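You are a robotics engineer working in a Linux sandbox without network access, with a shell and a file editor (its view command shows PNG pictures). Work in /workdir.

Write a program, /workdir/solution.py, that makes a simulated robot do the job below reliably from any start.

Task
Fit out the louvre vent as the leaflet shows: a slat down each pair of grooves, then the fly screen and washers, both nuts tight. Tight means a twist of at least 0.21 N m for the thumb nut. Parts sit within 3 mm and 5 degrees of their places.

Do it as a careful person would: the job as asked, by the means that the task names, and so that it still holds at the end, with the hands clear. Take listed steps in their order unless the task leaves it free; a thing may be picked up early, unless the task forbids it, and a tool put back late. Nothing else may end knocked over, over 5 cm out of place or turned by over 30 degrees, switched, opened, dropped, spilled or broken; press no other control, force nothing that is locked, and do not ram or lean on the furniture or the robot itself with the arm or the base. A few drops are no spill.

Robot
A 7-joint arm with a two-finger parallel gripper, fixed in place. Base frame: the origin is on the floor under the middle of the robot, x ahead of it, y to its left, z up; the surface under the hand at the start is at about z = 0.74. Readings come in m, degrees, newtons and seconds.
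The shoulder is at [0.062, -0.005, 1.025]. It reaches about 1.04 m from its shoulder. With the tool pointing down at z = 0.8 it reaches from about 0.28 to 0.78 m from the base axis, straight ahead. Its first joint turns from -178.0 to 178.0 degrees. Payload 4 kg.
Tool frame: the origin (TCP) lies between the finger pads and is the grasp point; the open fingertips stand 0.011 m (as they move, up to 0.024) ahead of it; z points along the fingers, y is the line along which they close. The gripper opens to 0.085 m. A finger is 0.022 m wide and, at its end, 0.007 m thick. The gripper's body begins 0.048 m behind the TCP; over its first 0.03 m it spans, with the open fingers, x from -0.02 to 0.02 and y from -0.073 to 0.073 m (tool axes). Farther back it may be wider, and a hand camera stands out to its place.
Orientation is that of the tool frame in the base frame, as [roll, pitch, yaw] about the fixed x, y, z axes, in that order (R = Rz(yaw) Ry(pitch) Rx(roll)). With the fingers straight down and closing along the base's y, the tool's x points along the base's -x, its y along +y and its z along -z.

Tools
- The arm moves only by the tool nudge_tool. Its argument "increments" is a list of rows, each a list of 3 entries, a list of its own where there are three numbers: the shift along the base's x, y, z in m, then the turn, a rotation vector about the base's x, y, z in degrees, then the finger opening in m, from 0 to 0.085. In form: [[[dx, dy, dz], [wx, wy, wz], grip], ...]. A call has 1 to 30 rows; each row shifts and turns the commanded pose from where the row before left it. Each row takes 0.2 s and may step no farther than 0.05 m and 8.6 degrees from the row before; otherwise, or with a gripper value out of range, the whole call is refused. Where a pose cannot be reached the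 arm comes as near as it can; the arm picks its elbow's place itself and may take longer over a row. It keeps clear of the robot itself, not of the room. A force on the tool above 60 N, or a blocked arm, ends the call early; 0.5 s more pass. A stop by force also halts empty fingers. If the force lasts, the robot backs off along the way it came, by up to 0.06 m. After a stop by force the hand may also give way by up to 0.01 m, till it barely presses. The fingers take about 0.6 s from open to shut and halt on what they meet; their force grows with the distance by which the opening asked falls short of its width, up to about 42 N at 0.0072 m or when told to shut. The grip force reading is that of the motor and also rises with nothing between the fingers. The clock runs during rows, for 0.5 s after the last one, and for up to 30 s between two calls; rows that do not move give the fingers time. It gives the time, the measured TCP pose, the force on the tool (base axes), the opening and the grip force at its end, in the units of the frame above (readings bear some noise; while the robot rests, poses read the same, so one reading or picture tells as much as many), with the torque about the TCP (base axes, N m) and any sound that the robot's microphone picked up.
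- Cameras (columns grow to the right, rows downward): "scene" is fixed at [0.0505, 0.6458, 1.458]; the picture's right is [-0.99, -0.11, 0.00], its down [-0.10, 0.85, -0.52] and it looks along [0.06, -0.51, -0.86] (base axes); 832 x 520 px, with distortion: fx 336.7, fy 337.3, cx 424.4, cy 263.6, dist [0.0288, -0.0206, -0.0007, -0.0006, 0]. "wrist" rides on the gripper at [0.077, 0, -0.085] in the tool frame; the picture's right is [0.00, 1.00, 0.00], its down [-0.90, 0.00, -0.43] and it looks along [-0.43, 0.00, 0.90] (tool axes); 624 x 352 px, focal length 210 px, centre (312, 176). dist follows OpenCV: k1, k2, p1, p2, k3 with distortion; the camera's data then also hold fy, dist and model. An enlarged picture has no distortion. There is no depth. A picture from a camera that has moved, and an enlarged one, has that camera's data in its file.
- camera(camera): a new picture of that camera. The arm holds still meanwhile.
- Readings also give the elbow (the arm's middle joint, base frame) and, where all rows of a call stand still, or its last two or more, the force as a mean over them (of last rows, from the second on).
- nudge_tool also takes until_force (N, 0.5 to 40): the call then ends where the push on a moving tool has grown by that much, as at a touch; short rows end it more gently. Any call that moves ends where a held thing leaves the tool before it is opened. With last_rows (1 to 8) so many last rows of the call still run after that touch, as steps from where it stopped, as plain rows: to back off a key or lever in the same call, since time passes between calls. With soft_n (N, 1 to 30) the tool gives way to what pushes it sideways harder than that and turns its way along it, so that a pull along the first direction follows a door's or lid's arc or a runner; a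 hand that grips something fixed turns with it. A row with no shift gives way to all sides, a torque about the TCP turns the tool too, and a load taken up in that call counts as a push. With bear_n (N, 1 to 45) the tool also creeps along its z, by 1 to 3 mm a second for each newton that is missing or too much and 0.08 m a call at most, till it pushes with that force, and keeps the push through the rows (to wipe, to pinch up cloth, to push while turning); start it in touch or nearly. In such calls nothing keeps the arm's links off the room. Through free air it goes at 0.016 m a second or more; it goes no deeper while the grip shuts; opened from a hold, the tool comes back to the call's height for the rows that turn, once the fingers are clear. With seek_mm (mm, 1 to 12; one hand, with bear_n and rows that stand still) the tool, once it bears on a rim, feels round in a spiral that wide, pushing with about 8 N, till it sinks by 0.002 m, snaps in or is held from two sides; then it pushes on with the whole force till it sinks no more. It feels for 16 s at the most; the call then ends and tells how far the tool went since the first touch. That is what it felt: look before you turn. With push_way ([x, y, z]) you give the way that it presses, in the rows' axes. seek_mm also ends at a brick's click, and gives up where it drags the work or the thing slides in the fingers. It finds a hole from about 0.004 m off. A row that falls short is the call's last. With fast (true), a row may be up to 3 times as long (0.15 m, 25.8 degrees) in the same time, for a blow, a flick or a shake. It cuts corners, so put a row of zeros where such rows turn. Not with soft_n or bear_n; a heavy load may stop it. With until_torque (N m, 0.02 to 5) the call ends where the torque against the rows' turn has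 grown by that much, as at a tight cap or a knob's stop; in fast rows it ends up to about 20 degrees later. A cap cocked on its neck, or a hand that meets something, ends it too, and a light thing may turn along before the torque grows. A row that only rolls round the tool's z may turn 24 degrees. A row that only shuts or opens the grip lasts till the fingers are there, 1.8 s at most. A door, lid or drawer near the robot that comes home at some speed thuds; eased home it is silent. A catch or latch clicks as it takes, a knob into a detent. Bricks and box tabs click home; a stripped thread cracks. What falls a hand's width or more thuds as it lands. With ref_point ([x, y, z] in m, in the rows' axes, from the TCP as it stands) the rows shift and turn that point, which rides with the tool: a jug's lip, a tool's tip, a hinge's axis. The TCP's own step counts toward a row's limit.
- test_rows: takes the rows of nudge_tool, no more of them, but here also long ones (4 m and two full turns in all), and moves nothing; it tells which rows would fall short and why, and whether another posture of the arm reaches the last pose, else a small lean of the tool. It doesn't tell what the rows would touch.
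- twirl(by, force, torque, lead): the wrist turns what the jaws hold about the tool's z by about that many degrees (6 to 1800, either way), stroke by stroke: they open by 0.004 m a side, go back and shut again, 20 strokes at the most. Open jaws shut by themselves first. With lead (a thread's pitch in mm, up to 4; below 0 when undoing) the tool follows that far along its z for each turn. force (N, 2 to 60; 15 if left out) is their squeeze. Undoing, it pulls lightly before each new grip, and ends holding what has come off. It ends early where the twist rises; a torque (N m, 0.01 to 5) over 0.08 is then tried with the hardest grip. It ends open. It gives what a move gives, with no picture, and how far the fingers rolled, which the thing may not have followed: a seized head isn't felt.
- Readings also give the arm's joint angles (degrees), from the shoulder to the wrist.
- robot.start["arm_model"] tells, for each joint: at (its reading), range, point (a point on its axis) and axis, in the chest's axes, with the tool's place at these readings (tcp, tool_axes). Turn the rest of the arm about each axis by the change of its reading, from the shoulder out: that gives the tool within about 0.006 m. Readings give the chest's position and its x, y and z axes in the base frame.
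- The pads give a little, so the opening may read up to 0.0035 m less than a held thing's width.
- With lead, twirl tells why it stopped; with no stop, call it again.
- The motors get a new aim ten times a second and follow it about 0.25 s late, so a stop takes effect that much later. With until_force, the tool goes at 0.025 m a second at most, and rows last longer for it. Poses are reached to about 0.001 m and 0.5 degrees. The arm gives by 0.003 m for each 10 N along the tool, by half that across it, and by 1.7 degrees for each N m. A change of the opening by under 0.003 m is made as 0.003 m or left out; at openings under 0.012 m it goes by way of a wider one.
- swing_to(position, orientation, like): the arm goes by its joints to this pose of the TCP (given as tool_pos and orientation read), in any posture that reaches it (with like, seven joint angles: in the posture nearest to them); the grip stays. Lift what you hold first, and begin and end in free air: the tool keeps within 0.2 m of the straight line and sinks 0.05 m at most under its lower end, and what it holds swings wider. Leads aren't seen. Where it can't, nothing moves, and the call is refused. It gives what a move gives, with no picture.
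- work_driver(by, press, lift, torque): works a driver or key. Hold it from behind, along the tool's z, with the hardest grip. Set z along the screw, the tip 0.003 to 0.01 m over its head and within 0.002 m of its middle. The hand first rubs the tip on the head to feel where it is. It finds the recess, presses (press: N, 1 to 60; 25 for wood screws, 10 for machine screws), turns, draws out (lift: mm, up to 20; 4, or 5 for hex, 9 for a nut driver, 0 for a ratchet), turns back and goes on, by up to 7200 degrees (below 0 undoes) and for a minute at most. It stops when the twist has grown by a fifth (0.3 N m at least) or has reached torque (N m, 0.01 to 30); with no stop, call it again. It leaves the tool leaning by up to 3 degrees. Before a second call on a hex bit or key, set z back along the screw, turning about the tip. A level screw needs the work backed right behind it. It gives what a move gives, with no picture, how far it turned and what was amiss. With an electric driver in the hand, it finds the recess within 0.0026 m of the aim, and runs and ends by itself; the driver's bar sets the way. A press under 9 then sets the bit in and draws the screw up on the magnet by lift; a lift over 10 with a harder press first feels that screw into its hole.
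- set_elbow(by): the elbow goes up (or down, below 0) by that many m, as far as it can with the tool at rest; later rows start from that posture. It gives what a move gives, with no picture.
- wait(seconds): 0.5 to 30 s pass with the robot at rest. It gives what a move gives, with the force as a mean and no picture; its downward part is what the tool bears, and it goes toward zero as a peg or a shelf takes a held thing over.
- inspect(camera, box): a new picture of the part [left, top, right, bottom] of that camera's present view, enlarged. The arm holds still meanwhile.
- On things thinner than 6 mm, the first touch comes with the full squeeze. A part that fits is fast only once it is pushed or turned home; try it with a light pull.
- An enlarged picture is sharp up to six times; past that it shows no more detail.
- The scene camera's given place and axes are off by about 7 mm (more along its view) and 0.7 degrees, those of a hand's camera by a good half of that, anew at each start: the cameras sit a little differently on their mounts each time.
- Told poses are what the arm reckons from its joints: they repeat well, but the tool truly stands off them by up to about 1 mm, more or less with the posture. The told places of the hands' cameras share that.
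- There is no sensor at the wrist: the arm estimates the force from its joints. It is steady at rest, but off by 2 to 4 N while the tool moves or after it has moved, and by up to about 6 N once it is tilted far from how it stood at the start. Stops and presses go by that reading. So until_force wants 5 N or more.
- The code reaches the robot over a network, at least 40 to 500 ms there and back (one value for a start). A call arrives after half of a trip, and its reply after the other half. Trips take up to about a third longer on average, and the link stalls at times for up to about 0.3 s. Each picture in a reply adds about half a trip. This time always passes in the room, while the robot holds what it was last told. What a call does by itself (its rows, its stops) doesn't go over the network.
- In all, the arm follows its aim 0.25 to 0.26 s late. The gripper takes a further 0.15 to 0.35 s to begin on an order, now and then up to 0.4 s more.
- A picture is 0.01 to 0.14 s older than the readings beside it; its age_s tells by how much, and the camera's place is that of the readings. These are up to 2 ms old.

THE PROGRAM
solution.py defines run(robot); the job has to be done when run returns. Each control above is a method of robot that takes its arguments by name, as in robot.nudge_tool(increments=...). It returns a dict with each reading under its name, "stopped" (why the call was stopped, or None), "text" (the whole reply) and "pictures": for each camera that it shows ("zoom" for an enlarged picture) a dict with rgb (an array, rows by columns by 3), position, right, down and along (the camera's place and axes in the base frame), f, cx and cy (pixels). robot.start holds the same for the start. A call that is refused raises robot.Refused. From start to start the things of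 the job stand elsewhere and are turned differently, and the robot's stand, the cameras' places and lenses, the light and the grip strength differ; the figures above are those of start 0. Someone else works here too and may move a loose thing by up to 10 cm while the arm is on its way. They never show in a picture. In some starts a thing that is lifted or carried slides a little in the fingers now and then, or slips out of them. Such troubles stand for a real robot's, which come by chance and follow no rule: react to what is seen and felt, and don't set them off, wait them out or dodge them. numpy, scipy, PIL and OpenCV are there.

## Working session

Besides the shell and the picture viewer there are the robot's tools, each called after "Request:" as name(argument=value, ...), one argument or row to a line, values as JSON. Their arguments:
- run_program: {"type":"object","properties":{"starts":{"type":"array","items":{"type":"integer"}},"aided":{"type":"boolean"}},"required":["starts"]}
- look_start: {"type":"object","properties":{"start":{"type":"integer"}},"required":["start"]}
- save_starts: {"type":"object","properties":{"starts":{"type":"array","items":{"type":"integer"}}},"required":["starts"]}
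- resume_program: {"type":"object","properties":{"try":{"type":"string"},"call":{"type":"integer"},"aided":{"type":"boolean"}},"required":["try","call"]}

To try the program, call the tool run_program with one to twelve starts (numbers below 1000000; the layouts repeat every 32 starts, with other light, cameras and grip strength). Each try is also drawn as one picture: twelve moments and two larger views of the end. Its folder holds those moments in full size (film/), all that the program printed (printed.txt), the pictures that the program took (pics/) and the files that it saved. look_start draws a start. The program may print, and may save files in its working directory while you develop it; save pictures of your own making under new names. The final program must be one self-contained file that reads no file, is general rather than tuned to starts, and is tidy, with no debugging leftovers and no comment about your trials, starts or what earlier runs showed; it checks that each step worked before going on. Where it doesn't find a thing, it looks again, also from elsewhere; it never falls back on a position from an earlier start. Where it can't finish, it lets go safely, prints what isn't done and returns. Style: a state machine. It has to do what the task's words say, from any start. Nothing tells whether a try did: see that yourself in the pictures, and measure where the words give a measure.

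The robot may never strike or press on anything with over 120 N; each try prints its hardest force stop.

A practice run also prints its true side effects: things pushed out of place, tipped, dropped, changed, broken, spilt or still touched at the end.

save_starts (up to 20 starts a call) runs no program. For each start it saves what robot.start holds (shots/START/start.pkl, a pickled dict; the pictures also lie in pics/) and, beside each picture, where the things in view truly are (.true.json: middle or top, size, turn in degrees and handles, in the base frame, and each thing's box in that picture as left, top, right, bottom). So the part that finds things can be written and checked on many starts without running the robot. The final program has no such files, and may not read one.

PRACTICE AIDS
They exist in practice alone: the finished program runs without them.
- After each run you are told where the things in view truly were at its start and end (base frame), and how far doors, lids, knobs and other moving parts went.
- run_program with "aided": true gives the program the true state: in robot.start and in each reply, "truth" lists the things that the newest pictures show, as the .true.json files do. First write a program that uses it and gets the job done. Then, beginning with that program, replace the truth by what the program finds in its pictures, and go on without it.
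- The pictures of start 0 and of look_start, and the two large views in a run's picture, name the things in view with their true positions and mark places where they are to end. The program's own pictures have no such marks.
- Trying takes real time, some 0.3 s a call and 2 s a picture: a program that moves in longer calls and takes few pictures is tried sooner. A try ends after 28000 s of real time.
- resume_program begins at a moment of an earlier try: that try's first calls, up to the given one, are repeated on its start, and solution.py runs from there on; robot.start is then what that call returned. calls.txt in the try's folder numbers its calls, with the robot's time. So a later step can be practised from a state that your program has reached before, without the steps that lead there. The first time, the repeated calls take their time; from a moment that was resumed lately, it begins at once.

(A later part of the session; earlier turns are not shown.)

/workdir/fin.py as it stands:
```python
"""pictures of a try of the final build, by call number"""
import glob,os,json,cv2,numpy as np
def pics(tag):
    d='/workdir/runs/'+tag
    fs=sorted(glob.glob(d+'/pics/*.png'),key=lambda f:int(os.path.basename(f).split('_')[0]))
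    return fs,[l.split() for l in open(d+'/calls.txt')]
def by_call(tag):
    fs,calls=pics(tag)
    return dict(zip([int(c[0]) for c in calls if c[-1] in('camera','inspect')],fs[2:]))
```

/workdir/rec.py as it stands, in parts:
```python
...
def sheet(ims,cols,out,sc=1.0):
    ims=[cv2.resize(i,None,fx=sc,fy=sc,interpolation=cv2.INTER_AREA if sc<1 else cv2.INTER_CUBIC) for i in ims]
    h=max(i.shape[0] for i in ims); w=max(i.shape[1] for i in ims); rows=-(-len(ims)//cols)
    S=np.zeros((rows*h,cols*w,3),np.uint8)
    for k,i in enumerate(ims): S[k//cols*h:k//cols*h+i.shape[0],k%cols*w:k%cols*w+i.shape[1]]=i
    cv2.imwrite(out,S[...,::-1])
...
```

Request:
run_program(
  starts=[160,161,162,163,164,165,166,167,168,169,170,171],
)

```text
start 160: the program ran to its end; ended at 1209 s after 529 calls; force stops 0; side effects: none; picture: runs/041_start160/film.png
truly, at the start (base frame, m): louvre slat middle [0.312, 0.433, 0.775], turned -93.0 degrees; louvre slat middle [0.358, 0.43, 0.775], turned -93.0 degrees; louvre slat middle [0.404, 0.428, 0.775], turned -93.0 degrees; louvre slat middle [0.45, 0.426, 0.775], turned -93.0 degrees; louvre slat middle [0.496, 0.423, 0.775], turned -93.0 degrees; louvre slat middle [0.542, 0.421, 0.775], turned -93.0 degrees; fly screen middle [0.444, -0.16, 0.755], turned -94.0 degrees; rubber washer middle [0.668, -0.256, 0.744], turned 113.0 degrees; rubber washer middle [0.636, 0.091, 0.744], turned 62.0 degrees; thumb nut middle [0.684, -0.162, 0.748], turned -6.0 degrees; thumb nut middle [0.663, -0.037, 0.748], turned -91.0 degrees; louvre frame middle [0.45, 0.15, 0.782], turned -90.0 degrees; slat rack middle [0.427, 0.427, 0.753], turned -93.0 degrees
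truly, at the end (base frame, m): louvre slat middle [0.365, 0.151, 0.77], turned 90.0 degrees; louvre slat middle [0.399, 0.15, 0.77], turned 90.0 degrees; louvre slat middle [0.433, 0.149, 0.77], turned 90.0 degrees; louvre slat middle [0.467, 0.151, 0.77], turned 90.0 degrees; louvre slat middle [0.501, 0.15, 0.77], turned 90.0 degrees; louvre slat middle [0.535, 0.15, 0.77], turned 90.0 degrees; fly screen middle [0.45, 0.151, 0.81], turned -90.0 degrees; rubber washer middle [0.45, 0.037, 0.807], turned -125.0 degrees; rubber washer middle [0.449, 0.264, 0.807], turned -25.0 degrees; thumb nut middle [0.45, 0.264, 0.819], turned -106.0 degrees; thumb nut middle [0.45, 0.036, 0.819], turned -12.0 degrees; louvre frame middle [0.45, 0.15, 0.782], turned -90.0 degrees; leaflet middle [0.78, 0.228, 0.873], turned -86.0 degrees
done: six slats, the fly screen and both washers are in place, and both nuts are tight

start 161: the program ran to its end; ended at 1237 s after 527 calls; force stops 0; side effects: none; picture: runs/041_start161/film.png
truly, at the start (base frame, m): louvre slat middle [0.428, 0.331, 0.775], turned -89.0 degrees; louvre slat middle [0.474, 0.331, 0.775], turned -89.0 degrees; louvre slat middle [0.52, 0.332, 0.775], turned -89.0 degrees; louvre slat middle [0.566, 0.333, 0.775], turned -89.0 degrees; louvre slat middle [0.612, 0.334, 0.775], turned -89.0 degrees; louvre slat middle [0.658, 0.335, 0.775], turned -89.0 degrees; fly screen middle [0.472, -0.271, 0.755], turned -174.0 degrees; rubber washer middle [0.723, 0.014, 0.744], turned -65.0 degrees; rubber washer middle [0.723, -0.098, 0.744], turned -22.0 degrees; thumb nut middle [0.646, -0.287, 0.748], turned 137.0 degrees; thumb nut middle [0.721, -0.038, 0.748], turned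 56.0 degrees; louvre frame middle [0.5, 0.05, 0.782], turned -90.0 degrees; slat rack middle [0.543, 0.333, 0.753], turned -89.0 degrees
truly, at the end (base frame, m): louvre slat middle [0.449, 0.05, 0.77], turned 90.0 degrees; louvre slat middle [0.415, 0.05, 0.77], turned 90.0 degrees; louvre slat middle [0.483, 0.05, 0.77], turned 90.0 degrees; louvre slat middle [0.517, 0.051, 0.77], turned 90.0 degrees; louvre slat middle [0.551, 0.051, 0.77], turned 90.0 degrees; louvre slat middle [0.585, 0.051, 0.77], turned 90.0 degrees; fly screen middle [0.5, 0.05, 0.81], turned -90.0 degrees; rubber washer middle [0.5, -0.063, 0.807], turned -22.0 degrees; rubber washer middle [0.501, 0.165, 0.807], turned -67.0 degrees; thumb nut middle [0.5, -0.064, 0.819], turned -140.0 degrees; thumb nut middle [0.5, 0.164, 0.819], turned 133.0 degrees; louvre frame middle [0.5, 0.05, 0.782], turned -90.0 degrees; leaflet middle [0.863, -0.015, 0.873], turned -91.0 degrees
done: six slats, the fly screen and both washers are in place, and both nuts are tight

start 162: the program ran to its end; ended at 1447 s after 732 calls; force stops 0; side effects: none; picture: runs/041_start162/film.png
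truly, at the start (base frame, m): louvre slat middle [0.397, 0.421, 0.775], turned -75.0 degrees; louvre slat middle [0.441, 0.433, 0.775], turned -75.0 degrees; louvre slat middle [0.486, 0.445, 0.775], turned -75.0 degrees; louvre slat middle [0.53, 0.457, 0.775], turned -75.0 degrees; louvre slat middle [0.574, 0.469, 0.775], turned -75.0 degrees; louvre slat middle [0.619, 0.481, 0.775], turned -75.0 degrees; fly screen middle [0.456, -0.151, 0.755], turned -85.0 degrees; rubber washer middle [0.721, -0.263, 0.744], turned 11.0 degrees; rubber washer middle [0.697, -0.163, 0.744], turned 28.0 degrees; thumb nut middle [0.753, -0.183, 0.748], turned -40.0 degrees; thumb nut middle [0.653, -0.34, 0.748], turned -112.0 degrees; slat rack middle [0.508, 0.451, 0.753], turned -75.0 degrees; louvre frame middle [0.5, 0.15, 0.782], turned -90.0 degrees
truly, at the end (base frame, m): louvre slat middle [0.415, 0.151, 0.77], turned 90.0 degrees; louvre slat middle [0.449, 0.15, 0.77], turned 90.0 degrees; louvre slat middle [0.483, 0.151, 0.77], turned 90.0 degrees; louvre slat middle [0.517, 0.15, 0.77], turned 90.0 degrees; louvre slat middle [0.551, 0.151, 0.77], turned 90.0 degrees; louvre slat middle [0.585, 0.15, 0.77], turned 90.0 degrees; fly screen middle [0.501, 0.15, 0.81], turned -90.0 degrees; rubber washer middle [0.5, 0.037, 0.807], turned 112.0 degrees; thumb nut middle [0.5, 0.036, 0.819], turned 44.0 degrees; thumb nut middle [0.5, 0.264, 0.819], turned 172.0 degrees; louvre frame middle [0.5, 0.15, 0.782], turned -90.0 degrees; leaflet middle [0.819, 0.127, 0.873], turned -78.0 degrees
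setback: the part slipped out of the fingers
done: six slats, the fly screen and both washers are in place, and both nuts are tight

start 163: the program ran to its end; ended at 1313 s after 607 calls; force stops 0; side effects: none; picture: runs/041_start163/film.png
truly, at the start (base frame, m): louvre slat middle [0.345, 0.493, 0.775], turned -97.0 degrees; louvre slat middle [0.391, 0.487, 0.775], turned -97.0 degrees; louvre slat middle [0.437, 0.482, 0.775], turned -97.0 degrees; louvre slat middle [0.482, 0.476, 0.775], turned -97.0 degrees; louvre slat middle [0.528, 0.471, 0.775], turned -97.0 degrees; louvre slat middle [0.574, 0.465, 0.775], turned -97.0 degrees; fly screen middle [0.436, -0.137, 0.755], turned -92.0 degrees; rubber washer middle [0.757, -0.087, 0.744], turned 150.0 degrees; rubber washer middle [0.604, -0.092, 0.744], turned -78.0 degrees; thumb nut middle [0.716, -0.231, 0.748], turned -160.0 degrees; thumb nut middle [0.608, -0.245, 0.748], turned -163.0 degrees; louvre frame middle [0.45, 0.15, 0.782], turned -90.0 degrees
truly, at the end (base frame, m): louvre slat middle [0.365, 0.15, 0.77], turned 90.0 degrees; louvre slat middle [0.399, 0.15, 0.77], turned 90.0 degrees; louvre slat middle [0.433, 0.15, 0.77], turned 90.0 degrees; louvre slat middle [0.467, 0.15, 0.77], turned 90.0 degrees; louvre slat middle [0.501, 0.151, 0.77], turned 90.0 degrees; louvre slat middle [0.535, 0.15, 0.77], turned 90.0 degrees; fly screen middle [0.449, 0.15, 0.81], turned -90.0 degrees; rubber washer middle [0.45, 0.037, 0.807], turned -114.0 degrees; rubber washer middle [0.45, 0.263, 0.807], turned -156.0 degrees; thumb nut middle [0.45, 0.264, 0.819], turned 100.0 degrees; thumb nut middle [0.45, 0.036, 0.819], turned -82.0 degrees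; louvre frame middle [0.45, 0.15, 0.782], turned -90.0 degrees; leaflet middle [0.794, 0.26, 0.873], turned -84.0 degrees
done: six slats, the fly screen and both washers are in place, and both nuts are tight

start 164: the program ran to its end; ended at 1367 s after 552 calls; force stops 0; side effects: none; picture: runs/041_start164/film.png
truly, at the start (base frame, m): louvre slat middle [0.388, 0.349, 0.775], turned -89.0 degrees; louvre slat middle [0.434, 0.35, 0.775], turned -89.0 degrees; louvre slat middle [0.48, 0.351, 0.775], turned -89.0 degrees; louvre slat middle [0.526, 0.352, 0.775], turned -89.0 degrees; louvre slat middle [0.572, 0.354, 0.775], turned -89.0 degrees; louvre slat middle [0.618, 0.355, 0.775], turned -89.0 degrees; fly screen middle [0.503, -0.224, 0.755], turned -88.0 degrees; rubber washer middle [0.711, 0.134, 0.744], turned 145.0 degrees; rubber washer middle [0.755, -0.231, 0.744], turned 124.0 degrees; thumb nut middle [0.542, -0.418, 0.748], turned -72.0 degrees; thumb nut middle [0.749, -0.291, 0.748], turned -160.0 degrees; louvre frame middle [0.5, 0.05, 0.782], turned -90.0 degrees; slat rack middle [0.503, 0.352, 0.753], turned -89.0 degrees
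truly, at the end (base frame, m): louvre slat middle [0.449, 0.051, 0.77], turned 90.0 degrees; louvre slat middle [0.415, 0.051, 0.77], turned 90.0 degrees; louvre slat middle [0.483, 0.049, 0.77], turned 90.0 degrees; louvre slat middle [0.517, 0.05, 0.77], turned 90.0 degrees; louvre slat middle [0.551, 0.049, 0.77], turned 90.0 degrees; louvre slat middle [0.585, 0.05, 0.77], turned 90.0 degrees; fly screen middle [0.499, 0.051, 0.81], turned -90.0 degrees; rubber washer middle [0.499, 0.163, 0.807], turned -113.0 degrees; rubber washer middle [0.499, -0.064, 0.807], turned -151.0 degrees; thumb nut middle [0.5, -0.064, 0.819], turned 14.0 degrees; thumb nut middle [0.5, 0.164, 0.819], turned 107.0 degrees; louvre frame middle [0.5, 0.05, 0.782], turned -90.0 degrees; leaflet middle [0.849, 0.03, 0.873], turned -91.0 degrees
done: six slats, the fly screen and both washers are in place, and both nuts are tight

start 165: the program ran to its end; ended at 1211 s after 535 calls; force stops 0; side effects: none; picture: runs/041_start165/film.png
truly, at the start (base frame, m): louvre slat middle [0.431, 0.443, 0.775], turned -96.0 degrees; louvre slat middle [0.477, 0.438, 0.775], turned -96.0 degrees; louvre slat middle [0.523, 0.434, 0.775], turned -96.0 degrees; louvre slat middle [0.568, 0.429, 0.775], turned -96.0 degrees; louvre slat middle [0.614, 0.425, 0.775], turned -96.0 degrees; louvre slat middle [0.66, 0.42, 0.775], turned -96.0 degrees; fly screen middle [0.498, -0.175, 0.755], turned -88.0 degrees; rubber washer middle [0.704, -0.083, 0.744], turned 50.0 degrees; rubber washer middle [0.693, -0.028, 0.744], turned 174.0 degrees; thumb nut middle [0.752, 0.109, 0.748], turned 11.0 degrees; thumb nut middle [0.698, -0.14, 0.748], turned 6.0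 degrees; louvre frame middle [0.55, 0.15, 0.782], turned -90.0 degrees; leaflet middle [0.898, 0.091, 0.873], turned -86.0 degrees
truly, at the end (base frame, m): louvre slat middle [0.533, 0.15, 0.77], turned 90.0 degrees; louvre slat middle [0.465, 0.15, 0.77], turned 90.0 degrees; louvre slat middle [0.499, 0.15, 0.77], turned 90.0 degrees; louvre slat middle [0.567, 0.151, 0.77], turned 90.0 degrees; louvre slat middle [0.601, 0.15, 0.77], turned 90.0 degrees; louvre slat middle [0.635, 0.15, 0.77], turned 90.0 degrees; fly screen middle [0.55, 0.15, 0.81], turned -90.0 degrees; rubber washer middle [0.549, 0.036, 0.807], turned 78.0 degrees; rubber washer middle [0.55, 0.263, 0.807], turned 158.0 degrees; thumb nut middle [0.55, 0.036, 0.819], turned -105.0 degrees; thumb nut middle [0.55, 0.264, 0.819], turned -104.0 degrees; louvre frame middle [0.55, 0.15, 0.782], turned -90.0 degrees; leaflet middle [0.898, 0.091, 0.873], turned -86.0 degrees
done: six slats, the fly screen and both washers are in place, and both nuts are tight

start 166: the program ran to its end; ended at 1228 s after 540 calls; force stops 0; side effects: none; picture: runs/041_start166/film.png
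truly, at the start (base frame, m): louvre slat middle [0.32, 0.304, 0.775], turned -99.0 degrees; louvre slat middle [0.365, 0.297, 0.775], turned -99.0 degrees; louvre slat middle [0.41, 0.29, 0.775], turned -99.0 degrees; louvre slat middle [0.456, 0.283, 0.775], turned -99.0 degrees; louvre slat middle [0.501, 0.276, 0.775], turned -99.0 degrees; louvre slat middle [0.547, 0.268, 0.775], turned -99.0 degrees; fly screen middle [0.379, -0.335, 0.755], turned -67.0 degrees; rubber washer middle [0.608, -0.225, 0.744], turned -47.0 degrees; rubber washer middle [0.663, -0.242, 0.744], turned 4.0 degrees; thumb nut middle [0.664, -0.407, 0.748], turned -56.0 degrees; thumb nut middle [0.608, -0.174, 0.748], turned -118.0 degrees; louvre frame middle [0.4, 0.0, 0.782], turned -90.0 degrees; leaflet middle [0.74, 0.088, 0.873], turned -88.0 degrees; slat rack middle [0.433, 0.286, 0.753], turned -99.0 degrees
truly, at the end (base frame, m): louvre slat middle [0.485, 0.0, 0.77], turned 90.0 degrees; louvre slat middle [0.451, -0.001, 0.77], turned 90.0 degrees; louvre slat middle [0.417, 0.0, 0.77], turned 90.0 degrees; louvre slat middle [0.383, 0.0, 0.77], turned 90.0 degrees; louvre slat middle [0.349, 0.001, 0.77], turned 90.0 degrees; louvre slat middle [0.315, -0.001, 0.77], turned 90.0 degrees; fly screen middle [0.4, 0.0, 0.81], turned -90.0 degrees; rubber washer middle [0.4, 0.113, 0.807], turned -71.0 degrees; rubber washer middle [0.4, -0.114, 0.807], turned 112.0 degrees; thumb nut middle [0.4, -0.114, 0.819], turned 38.0 degrees; thumb nut middle [0.4, 0.114, 0.819], turned 135.0 degrees; louvre frame middle [0.4, 0.0, 0.782], turned -90.0 degrees; leaflet middle [0.74, 0.088, 0.873], turned -88.0 degrees
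setback: the nut is not where it was
done: six slats, the fly screen and both washers are in place, and both nuts are tight

start 167: the program ran to its end; ended at 1537 s after 742 calls; force stops 0; side effects: none; picture: runs/041_start167/film.png
truly, at the start (base frame, m): louvre slat middle [0.336, 0.282, 0.775], turned -71.0 degrees; louvre slat middle [0.38, 0.297, 0.775], turned -71.0 degrees; louvre slat middle [0.423, 0.312, 0.775], turned -71.0 degrees; louvre slat middle [0.467, 0.327, 0.775], turned -71.0 degrees; louvre slat middle [0.51, 0.342, 0.775], turned -71.0 degrees; louvre slat middle [0.553, 0.358, 0.775], turned -71.0 degrees; fly screen middle [0.432, -0.326, 0.755], turned -107.0 degrees; rubber washer middle [0.636, -0.304, 0.744], turned 15.0 degrees; rubber washer middle [0.724, -0.394, 0.744], turned 130.0 degrees; thumb nut middle [0.627, -0.165, 0.748], turned -103.0 degrees; thumb nut middle [0.625, -0.234, 0.748], turned 22.0 degrees; louvre frame middle [0.45, 0.0, 0.782], turned -90.0 degrees; leaflet middle [0.779, 0.026, 0.873], turned -92.0 degrees
truly, at the end (base frame, m): louvre slat middle [0.501, -0.001, 0.77], turned 90.0 degrees; louvre slat middle [0.467, 0.001, 0.77], turned 90.0 degrees; louvre slat middle [0.399, 0.0, 0.77], turned 90.0 degrees; louvre slat middle [0.365, 0.0, 0.77], turned 90.0 degrees; louvre slat middle [0.433, -0.001, 0.77], turned 90.0 degrees; louvre slat middle [0.535, 0.0, 0.77], turned 90.0 degrees; fly screen middle [0.451, 0.001, 0.81], turned -90.0 degrees; rubber washer middle [0.45, 0.114, 0.807], turned -56.0 degrees; rubber washer middle [0.451, -0.113, 0.807], turned -112.0 degrees; thumb nut middle [0.45, 0.114, 0.819], turned -14.0 degrees; thumb nut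 middle [0.45, -0.114, 0.819], turned 109.0 degrees; louvre frame middle [0.45, 0.0, 0.782], turned -90.0 degrees; leaflet middle [0.779, 0.026, 0.873], turned -92.0 degrees
setback: the part slipped out of the fingers
setback: the washer is not where it was
done: six slats, the fly screen and both washers are in place, and both nuts are tight

start 168: the program ran to its end; ended at 1293 s after 604 calls; force stops 0; side effects: none; picture: runs/041_start168/film.png
truly, at the start (base frame, m): louvre slat middle [0.313, 0.475, 0.775], turned -69.0 degrees; louvre slat middle [0.356, 0.492, 0.775], turned -69.0 degrees; louvre slat middle [0.399, 0.508, 0.775], turned -69.0 degrees; louvre slat middle [0.442, 0.525, 0.775], turned -69.0 degrees; louvre slat middle [0.485, 0.541, 0.775], turned -69.0 degrees; louvre slat middle [0.528, 0.557, 0.775], turned -69.0 degrees; fly screen middle [0.405, -0.176, 0.755], turned 79.0 degrees; rubber washer middle [0.597, -0.119, 0.744], turned 24.0 degrees; rubber washer middle [0.642, 0.24, 0.744], turned -123.0 degrees; thumb nut middle [0.759, -0.108, 0.748], turned -158.0 degrees; thumb nut middle [0.637, 0.018, 0.748], turned -146.0 degrees; louvre frame middle [0.45, 0.2, 0.782], turned -90.0 degrees
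truly, at the end (base frame, m): louvre slat middle [0.365, 0.2, 0.77], turned 90.0 degrees; louvre slat middle [0.399, 0.2, 0.77], turned 90.0 degrees; louvre slat middle [0.433, 0.2, 0.77], turned 90.0 degrees; louvre slat middle [0.467, 0.2, 0.77], turned 90.0 degrees; louvre slat middle [0.501, 0.2, 0.77], turned 90.0 degrees; louvre slat middle [0.535, 0.199, 0.77], turned 90.0 degrees; fly screen middle [0.45, 0.2, 0.81], turned 90.0 degrees; rubber washer middle [0.449, 0.087, 0.807], turned 128.0 degrees; rubber washer middle [0.45, 0.315, 0.807], turned 151.0 degrees; thumb nut middle [0.45, 0.086, 0.819], turned -103.0 degrees; thumb nut middle [0.45, 0.314, 0.819], turned 105.0 degrees; louvre frame middle [0.45, 0.2, 0.782], turned -90.0 degrees; leaflet middle [0.822, 0.196, 0.873], turned -91.0 degrees
done: six slats, the fly screen and both washers are in place, and both nuts are tight

start 169: the program ran to its end; ended at 1234 s after 514 calls; force stops 0; side effects: none; picture: runs/041_start169/film.png
truly, at the start (base frame, m): louvre slat middle [0.47, 0.366, 0.775], turned -79.0 degrees; louvre slat middle [0.515, 0.375, 0.775], turned -79.0 degrees; louvre slat middle [0.56, 0.384, 0.775], turned -79.0 degrees; louvre slat middle [0.606, 0.393, 0.775], turned -79.0 degrees; louvre slat middle [0.651, 0.403, 0.775], turned -79.0 degrees; louvre slat middle [0.696, 0.412, 0.775], turned -79.0 degrees; fly screen middle [0.515, -0.19, 0.755], turned -90.0 degrees; rubber washer middle [0.747, 0.066, 0.744], turned -147.0 degrees; rubber washer middle [0.709, -0.275, 0.744], turned -70.0 degrees; thumb nut middle [0.753, -0.042, 0.748], turned 17.0 degrees; thumb nut middle [0.618, -0.352, 0.748], turned -167.0 degrees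; slat rack middle [0.583, 0.389, 0.753], turned -79.0 degrees; louvre frame middle [0.55, 0.1, 0.782], turned -90.0 degrees
truly, at the end (base frame, m): louvre slat middle [0.465, 0.1, 0.77], turned 90.0 degrees; louvre slat middle [0.499, 0.1, 0.77], turned 90.0 degrees; louvre slat middle [0.533, 0.1, 0.77], turned 90.0 degrees; louvre slat middle [0.567, 0.1, 0.77], turned 90.0 degrees; louvre slat middle [0.601, 0.101, 0.77], turned 90.0 degrees; louvre slat middle [0.635, 0.101, 0.77], turned 90.0 degrees; fly screen middle [0.55, 0.101, 0.81], turned -90.0 degrees; rubber washer middle [0.549, 0.214, 0.807], turned 121.0 degrees; rubber washer middle [0.55, -0.014, 0.807], turned 51.0 degrees; thumb nut middle [0.55, 0.214, 0.819], turned -45.0 degrees; thumb nut middle [0.55, -0.014, 0.819], turned -75.0 degrees; louvre frame middle [0.55, 0.1, 0.782], turned -90.0 degrees; leaflet middle [0.916, 0.071, 0.873], turned -93.0 degrees
done: six slats, the fly screen and both washers are in place, and both nuts are tight

start 170: the program ran to its end; ended at 1614 s after 653 calls; force stops 0; side effects: none; picture: runs/041_start170/film.png
truly, at the start (base frame, m): louvre slat middle [0.493, -0.032, 0.775], turned -112.0 degrees; louvre slat middle [0.536, -0.049, 0.775], turned -112.0 degrees; louvre slat middle [0.579, -0.066, 0.775], turned -112.0 degrees; louvre slat middle [0.621, -0.083, 0.775], turned -112.0 degrees; louvre slat middle [0.664, -0.099, 0.775], turned -112.0 degrees; louvre slat middle [0.707, -0.116, 0.775], turned -112.0 degrees; fly screen middle [0.063, -0.555, 0.755], turned 58.0 degrees; rubber washer middle [0.207, -0.435, 0.744], turned -86.0 degrees; rubber washer middle [0.359, -0.515, 0.744], turned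 73.0 degrees; thumb nut middle [0.24, -0.398, 0.748], turned 42.0 degrees; thumb nut middle [0.258, -0.716, 0.748], turned -53.0 degrees; slat rack middle [0.6, -0.074, 0.753], turned -112.0 degrees; louvre frame middle [0.353, -0.283, 0.782], turned -135.0 degrees
truly, at the end (base frame, m): louvre slat middle [0.341, -0.272, 0.77], turned 45.0 degrees; louvre slat middle [0.317, -0.247, 0.77], turned 45.0 degrees; louvre slat middle [0.293, -0.223, 0.77], turned 45.0 degrees; louvre slat middle [0.365, -0.296, 0.77], turned 45.0 degrees; louvre slat middle [0.389, -0.32, 0.77], turned 45.0 degrees; louvre slat middle [0.413, -0.343, 0.77], turned 45.0 degrees; fly screen middle [0.353, -0.283, 0.81], turned 45.0 degrees; rubber washer middle [0.273, -0.363, 0.807], turned 96.0 degrees; rubber washer middle [0.433, -0.203, 0.807], turned 32.0 degrees; thumb nut middle [0.273, -0.363, 0.819], turned 29.0 degrees; thumb nut middle [0.434, -0.202, 0.819], turned 179.0 degrees; louvre frame middle [0.353, -0.283, 0.782], turned -135.0 degrees; leaflet middle [0.516, -0.587, 0.873], turned -145.0 degrees
setback: the part slipped out of the fingers
setback: the nut had toppled, and has been turned
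done: six slats, the fly screen and both washers are in place, and both nuts are tight

start 171: the program ran to its end; ended at 1489 s after 624 calls; force stops 0; side effects: none; picture: runs/041_start171/film.png
truly, at the start (base frame, m): louvre slat middle [0.298, 0.435, 0.775], turned -86.0 degrees; louvre slat middle [0.344, 0.438, 0.775], turned -86.0 degrees; louvre slat middle [0.39, 0.441, 0.775], turned -86.0 degrees; louvre slat middle [0.436, 0.444, 0.775], turned -86.0 degrees; louvre slat middle [0.482, 0.447, 0.775], turned -86.0 degrees; louvre slat middle [0.528, 0.45, 0.775], turned -86.0 degrees; fly screen middle [0.388, -0.168, 0.755], turned 0.0 degrees; rubber washer middle [0.553, -0.162, 0.744], turned 157.0 degrees; rubber washer middle [0.603, -0.161, 0.744], turned -158.0 degrees; thumb nut middle [0.597, -0.264, 0.748], turned 44.0 degrees; thumb nut middle [0.636, -0.045, 0.748], turned -4.0 degrees
truly, at the end (base frame, m): louvre slat middle [0.365, 0.15, 0.77], turned 90.0 degrees; louvre slat middle [0.399, 0.15, 0.77], turned 90.0 degrees; louvre slat middle [0.433, 0.15, 0.77], turned 90.0 degrees; louvre slat middle [0.467, 0.15, 0.77], turned 90.0 degrees; louvre slat middle [0.501, 0.151, 0.77], turned 90.0 degrees; louvre slat middle [0.535, 0.15, 0.77], turned 90.0 degrees; fly screen middle [0.449, 0.151, 0.81], turned -90.0 degrees; rubber washer middle [0.45, 0.036, 0.807], turned -58.0 degrees; thumb nut middle [0.45, 0.036, 0.819], turned 134.0 degrees; thumb nut middle [0.45, 0.264, 0.819], turned -105.0 degrees; louvre frame middle [0.45, 0.15, 0.782], turned -90.0 degrees; leaflet middle [0.811, 0.076, 0.873], turned -86.0 degrees
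setback: the nut is not where it was
done: six slats, the fly screen and both washers are in place, and both nuts are tight
```

```bash
cd /workdir; python - <<'E'
import fin,cv2,rec
ims=[]
for t in('041_start162','041_start171'):
    P=fin.by_call(t); _,calls=fin.pics(t); tw=[int(c[0]) for c in calls if c[-1]=='twirl']
    first=tw[0]; second=next(b for a,b in zip(tw,tw[1:]) if b-a>5)
    for n in (max(k for k in P if k<first),min(k for k in P if k>first),max(k for k in P if k<second),max(P)):
        im=cv2.imread(P[n])[...,::-1].copy(); cv2.putText(im,'%s %d'%(t[-3:],n),(5,22),0,0.7,(255,255,0),2); ims.append(im)
rec.sheet(ims,4,'v1.png',0.6)
E
md5sum solution.py final_041.py
```

```text
aaf335ae0ad34a3c774b77f0c3ce7edc  solution.py
aaf335ae0ad34a3c774b77f0c3ce7edc  final_041.py
```

View /workdir/v1.png

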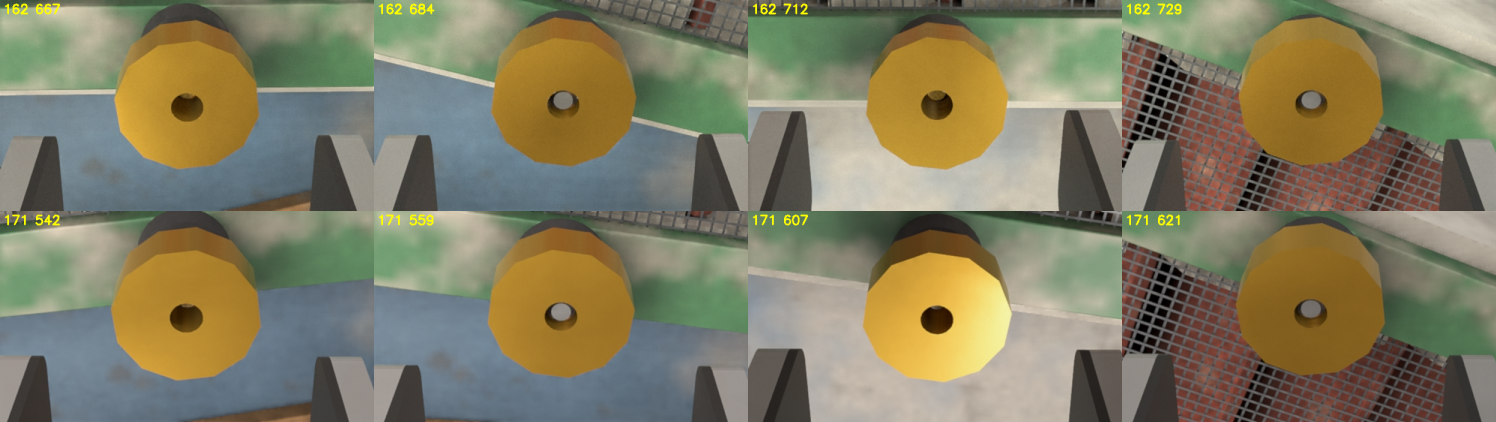

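View /workdir/runs/041_start162/film.png

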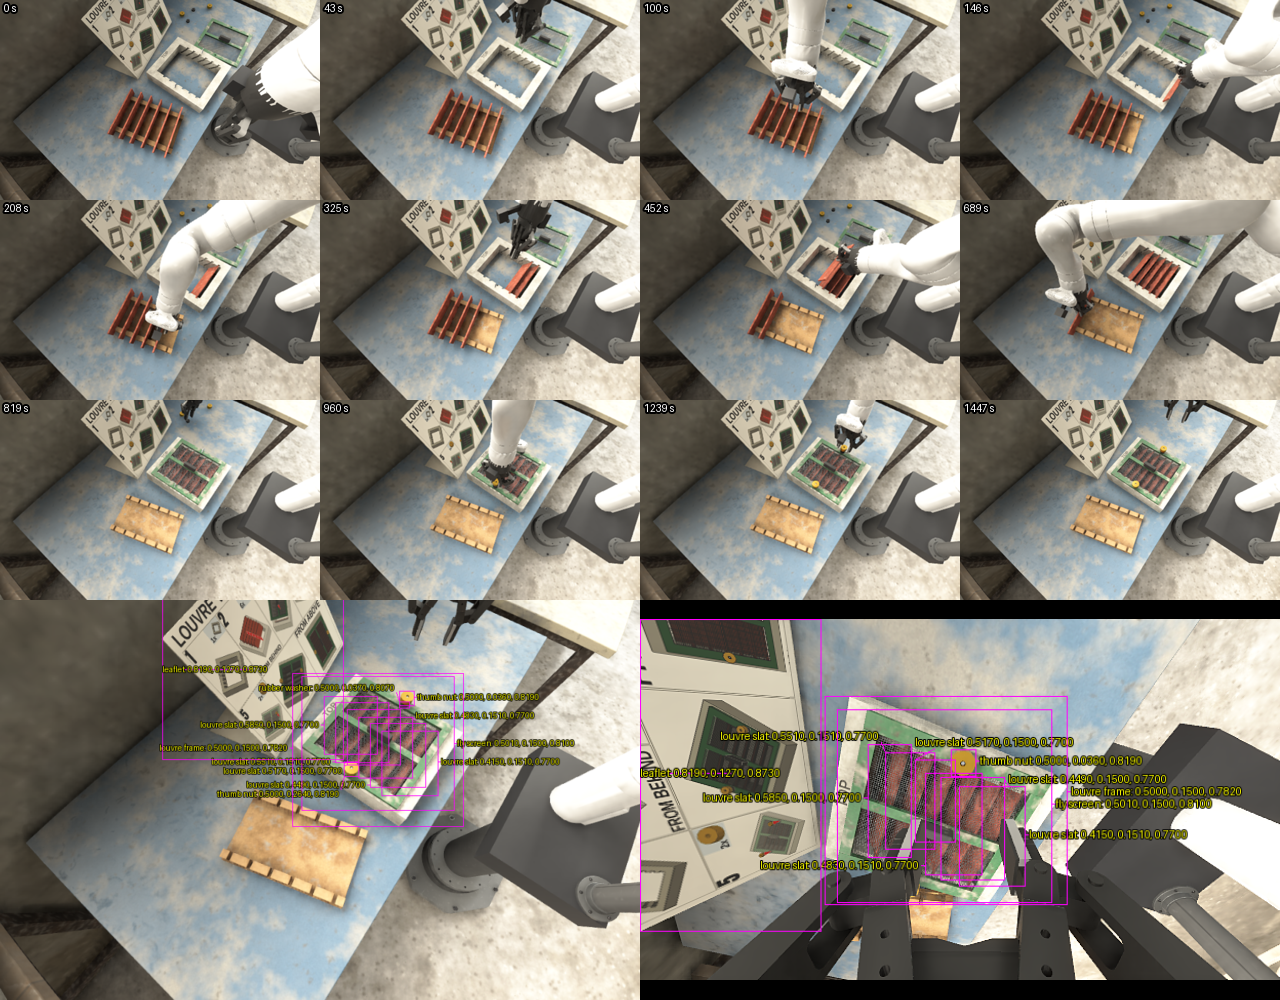

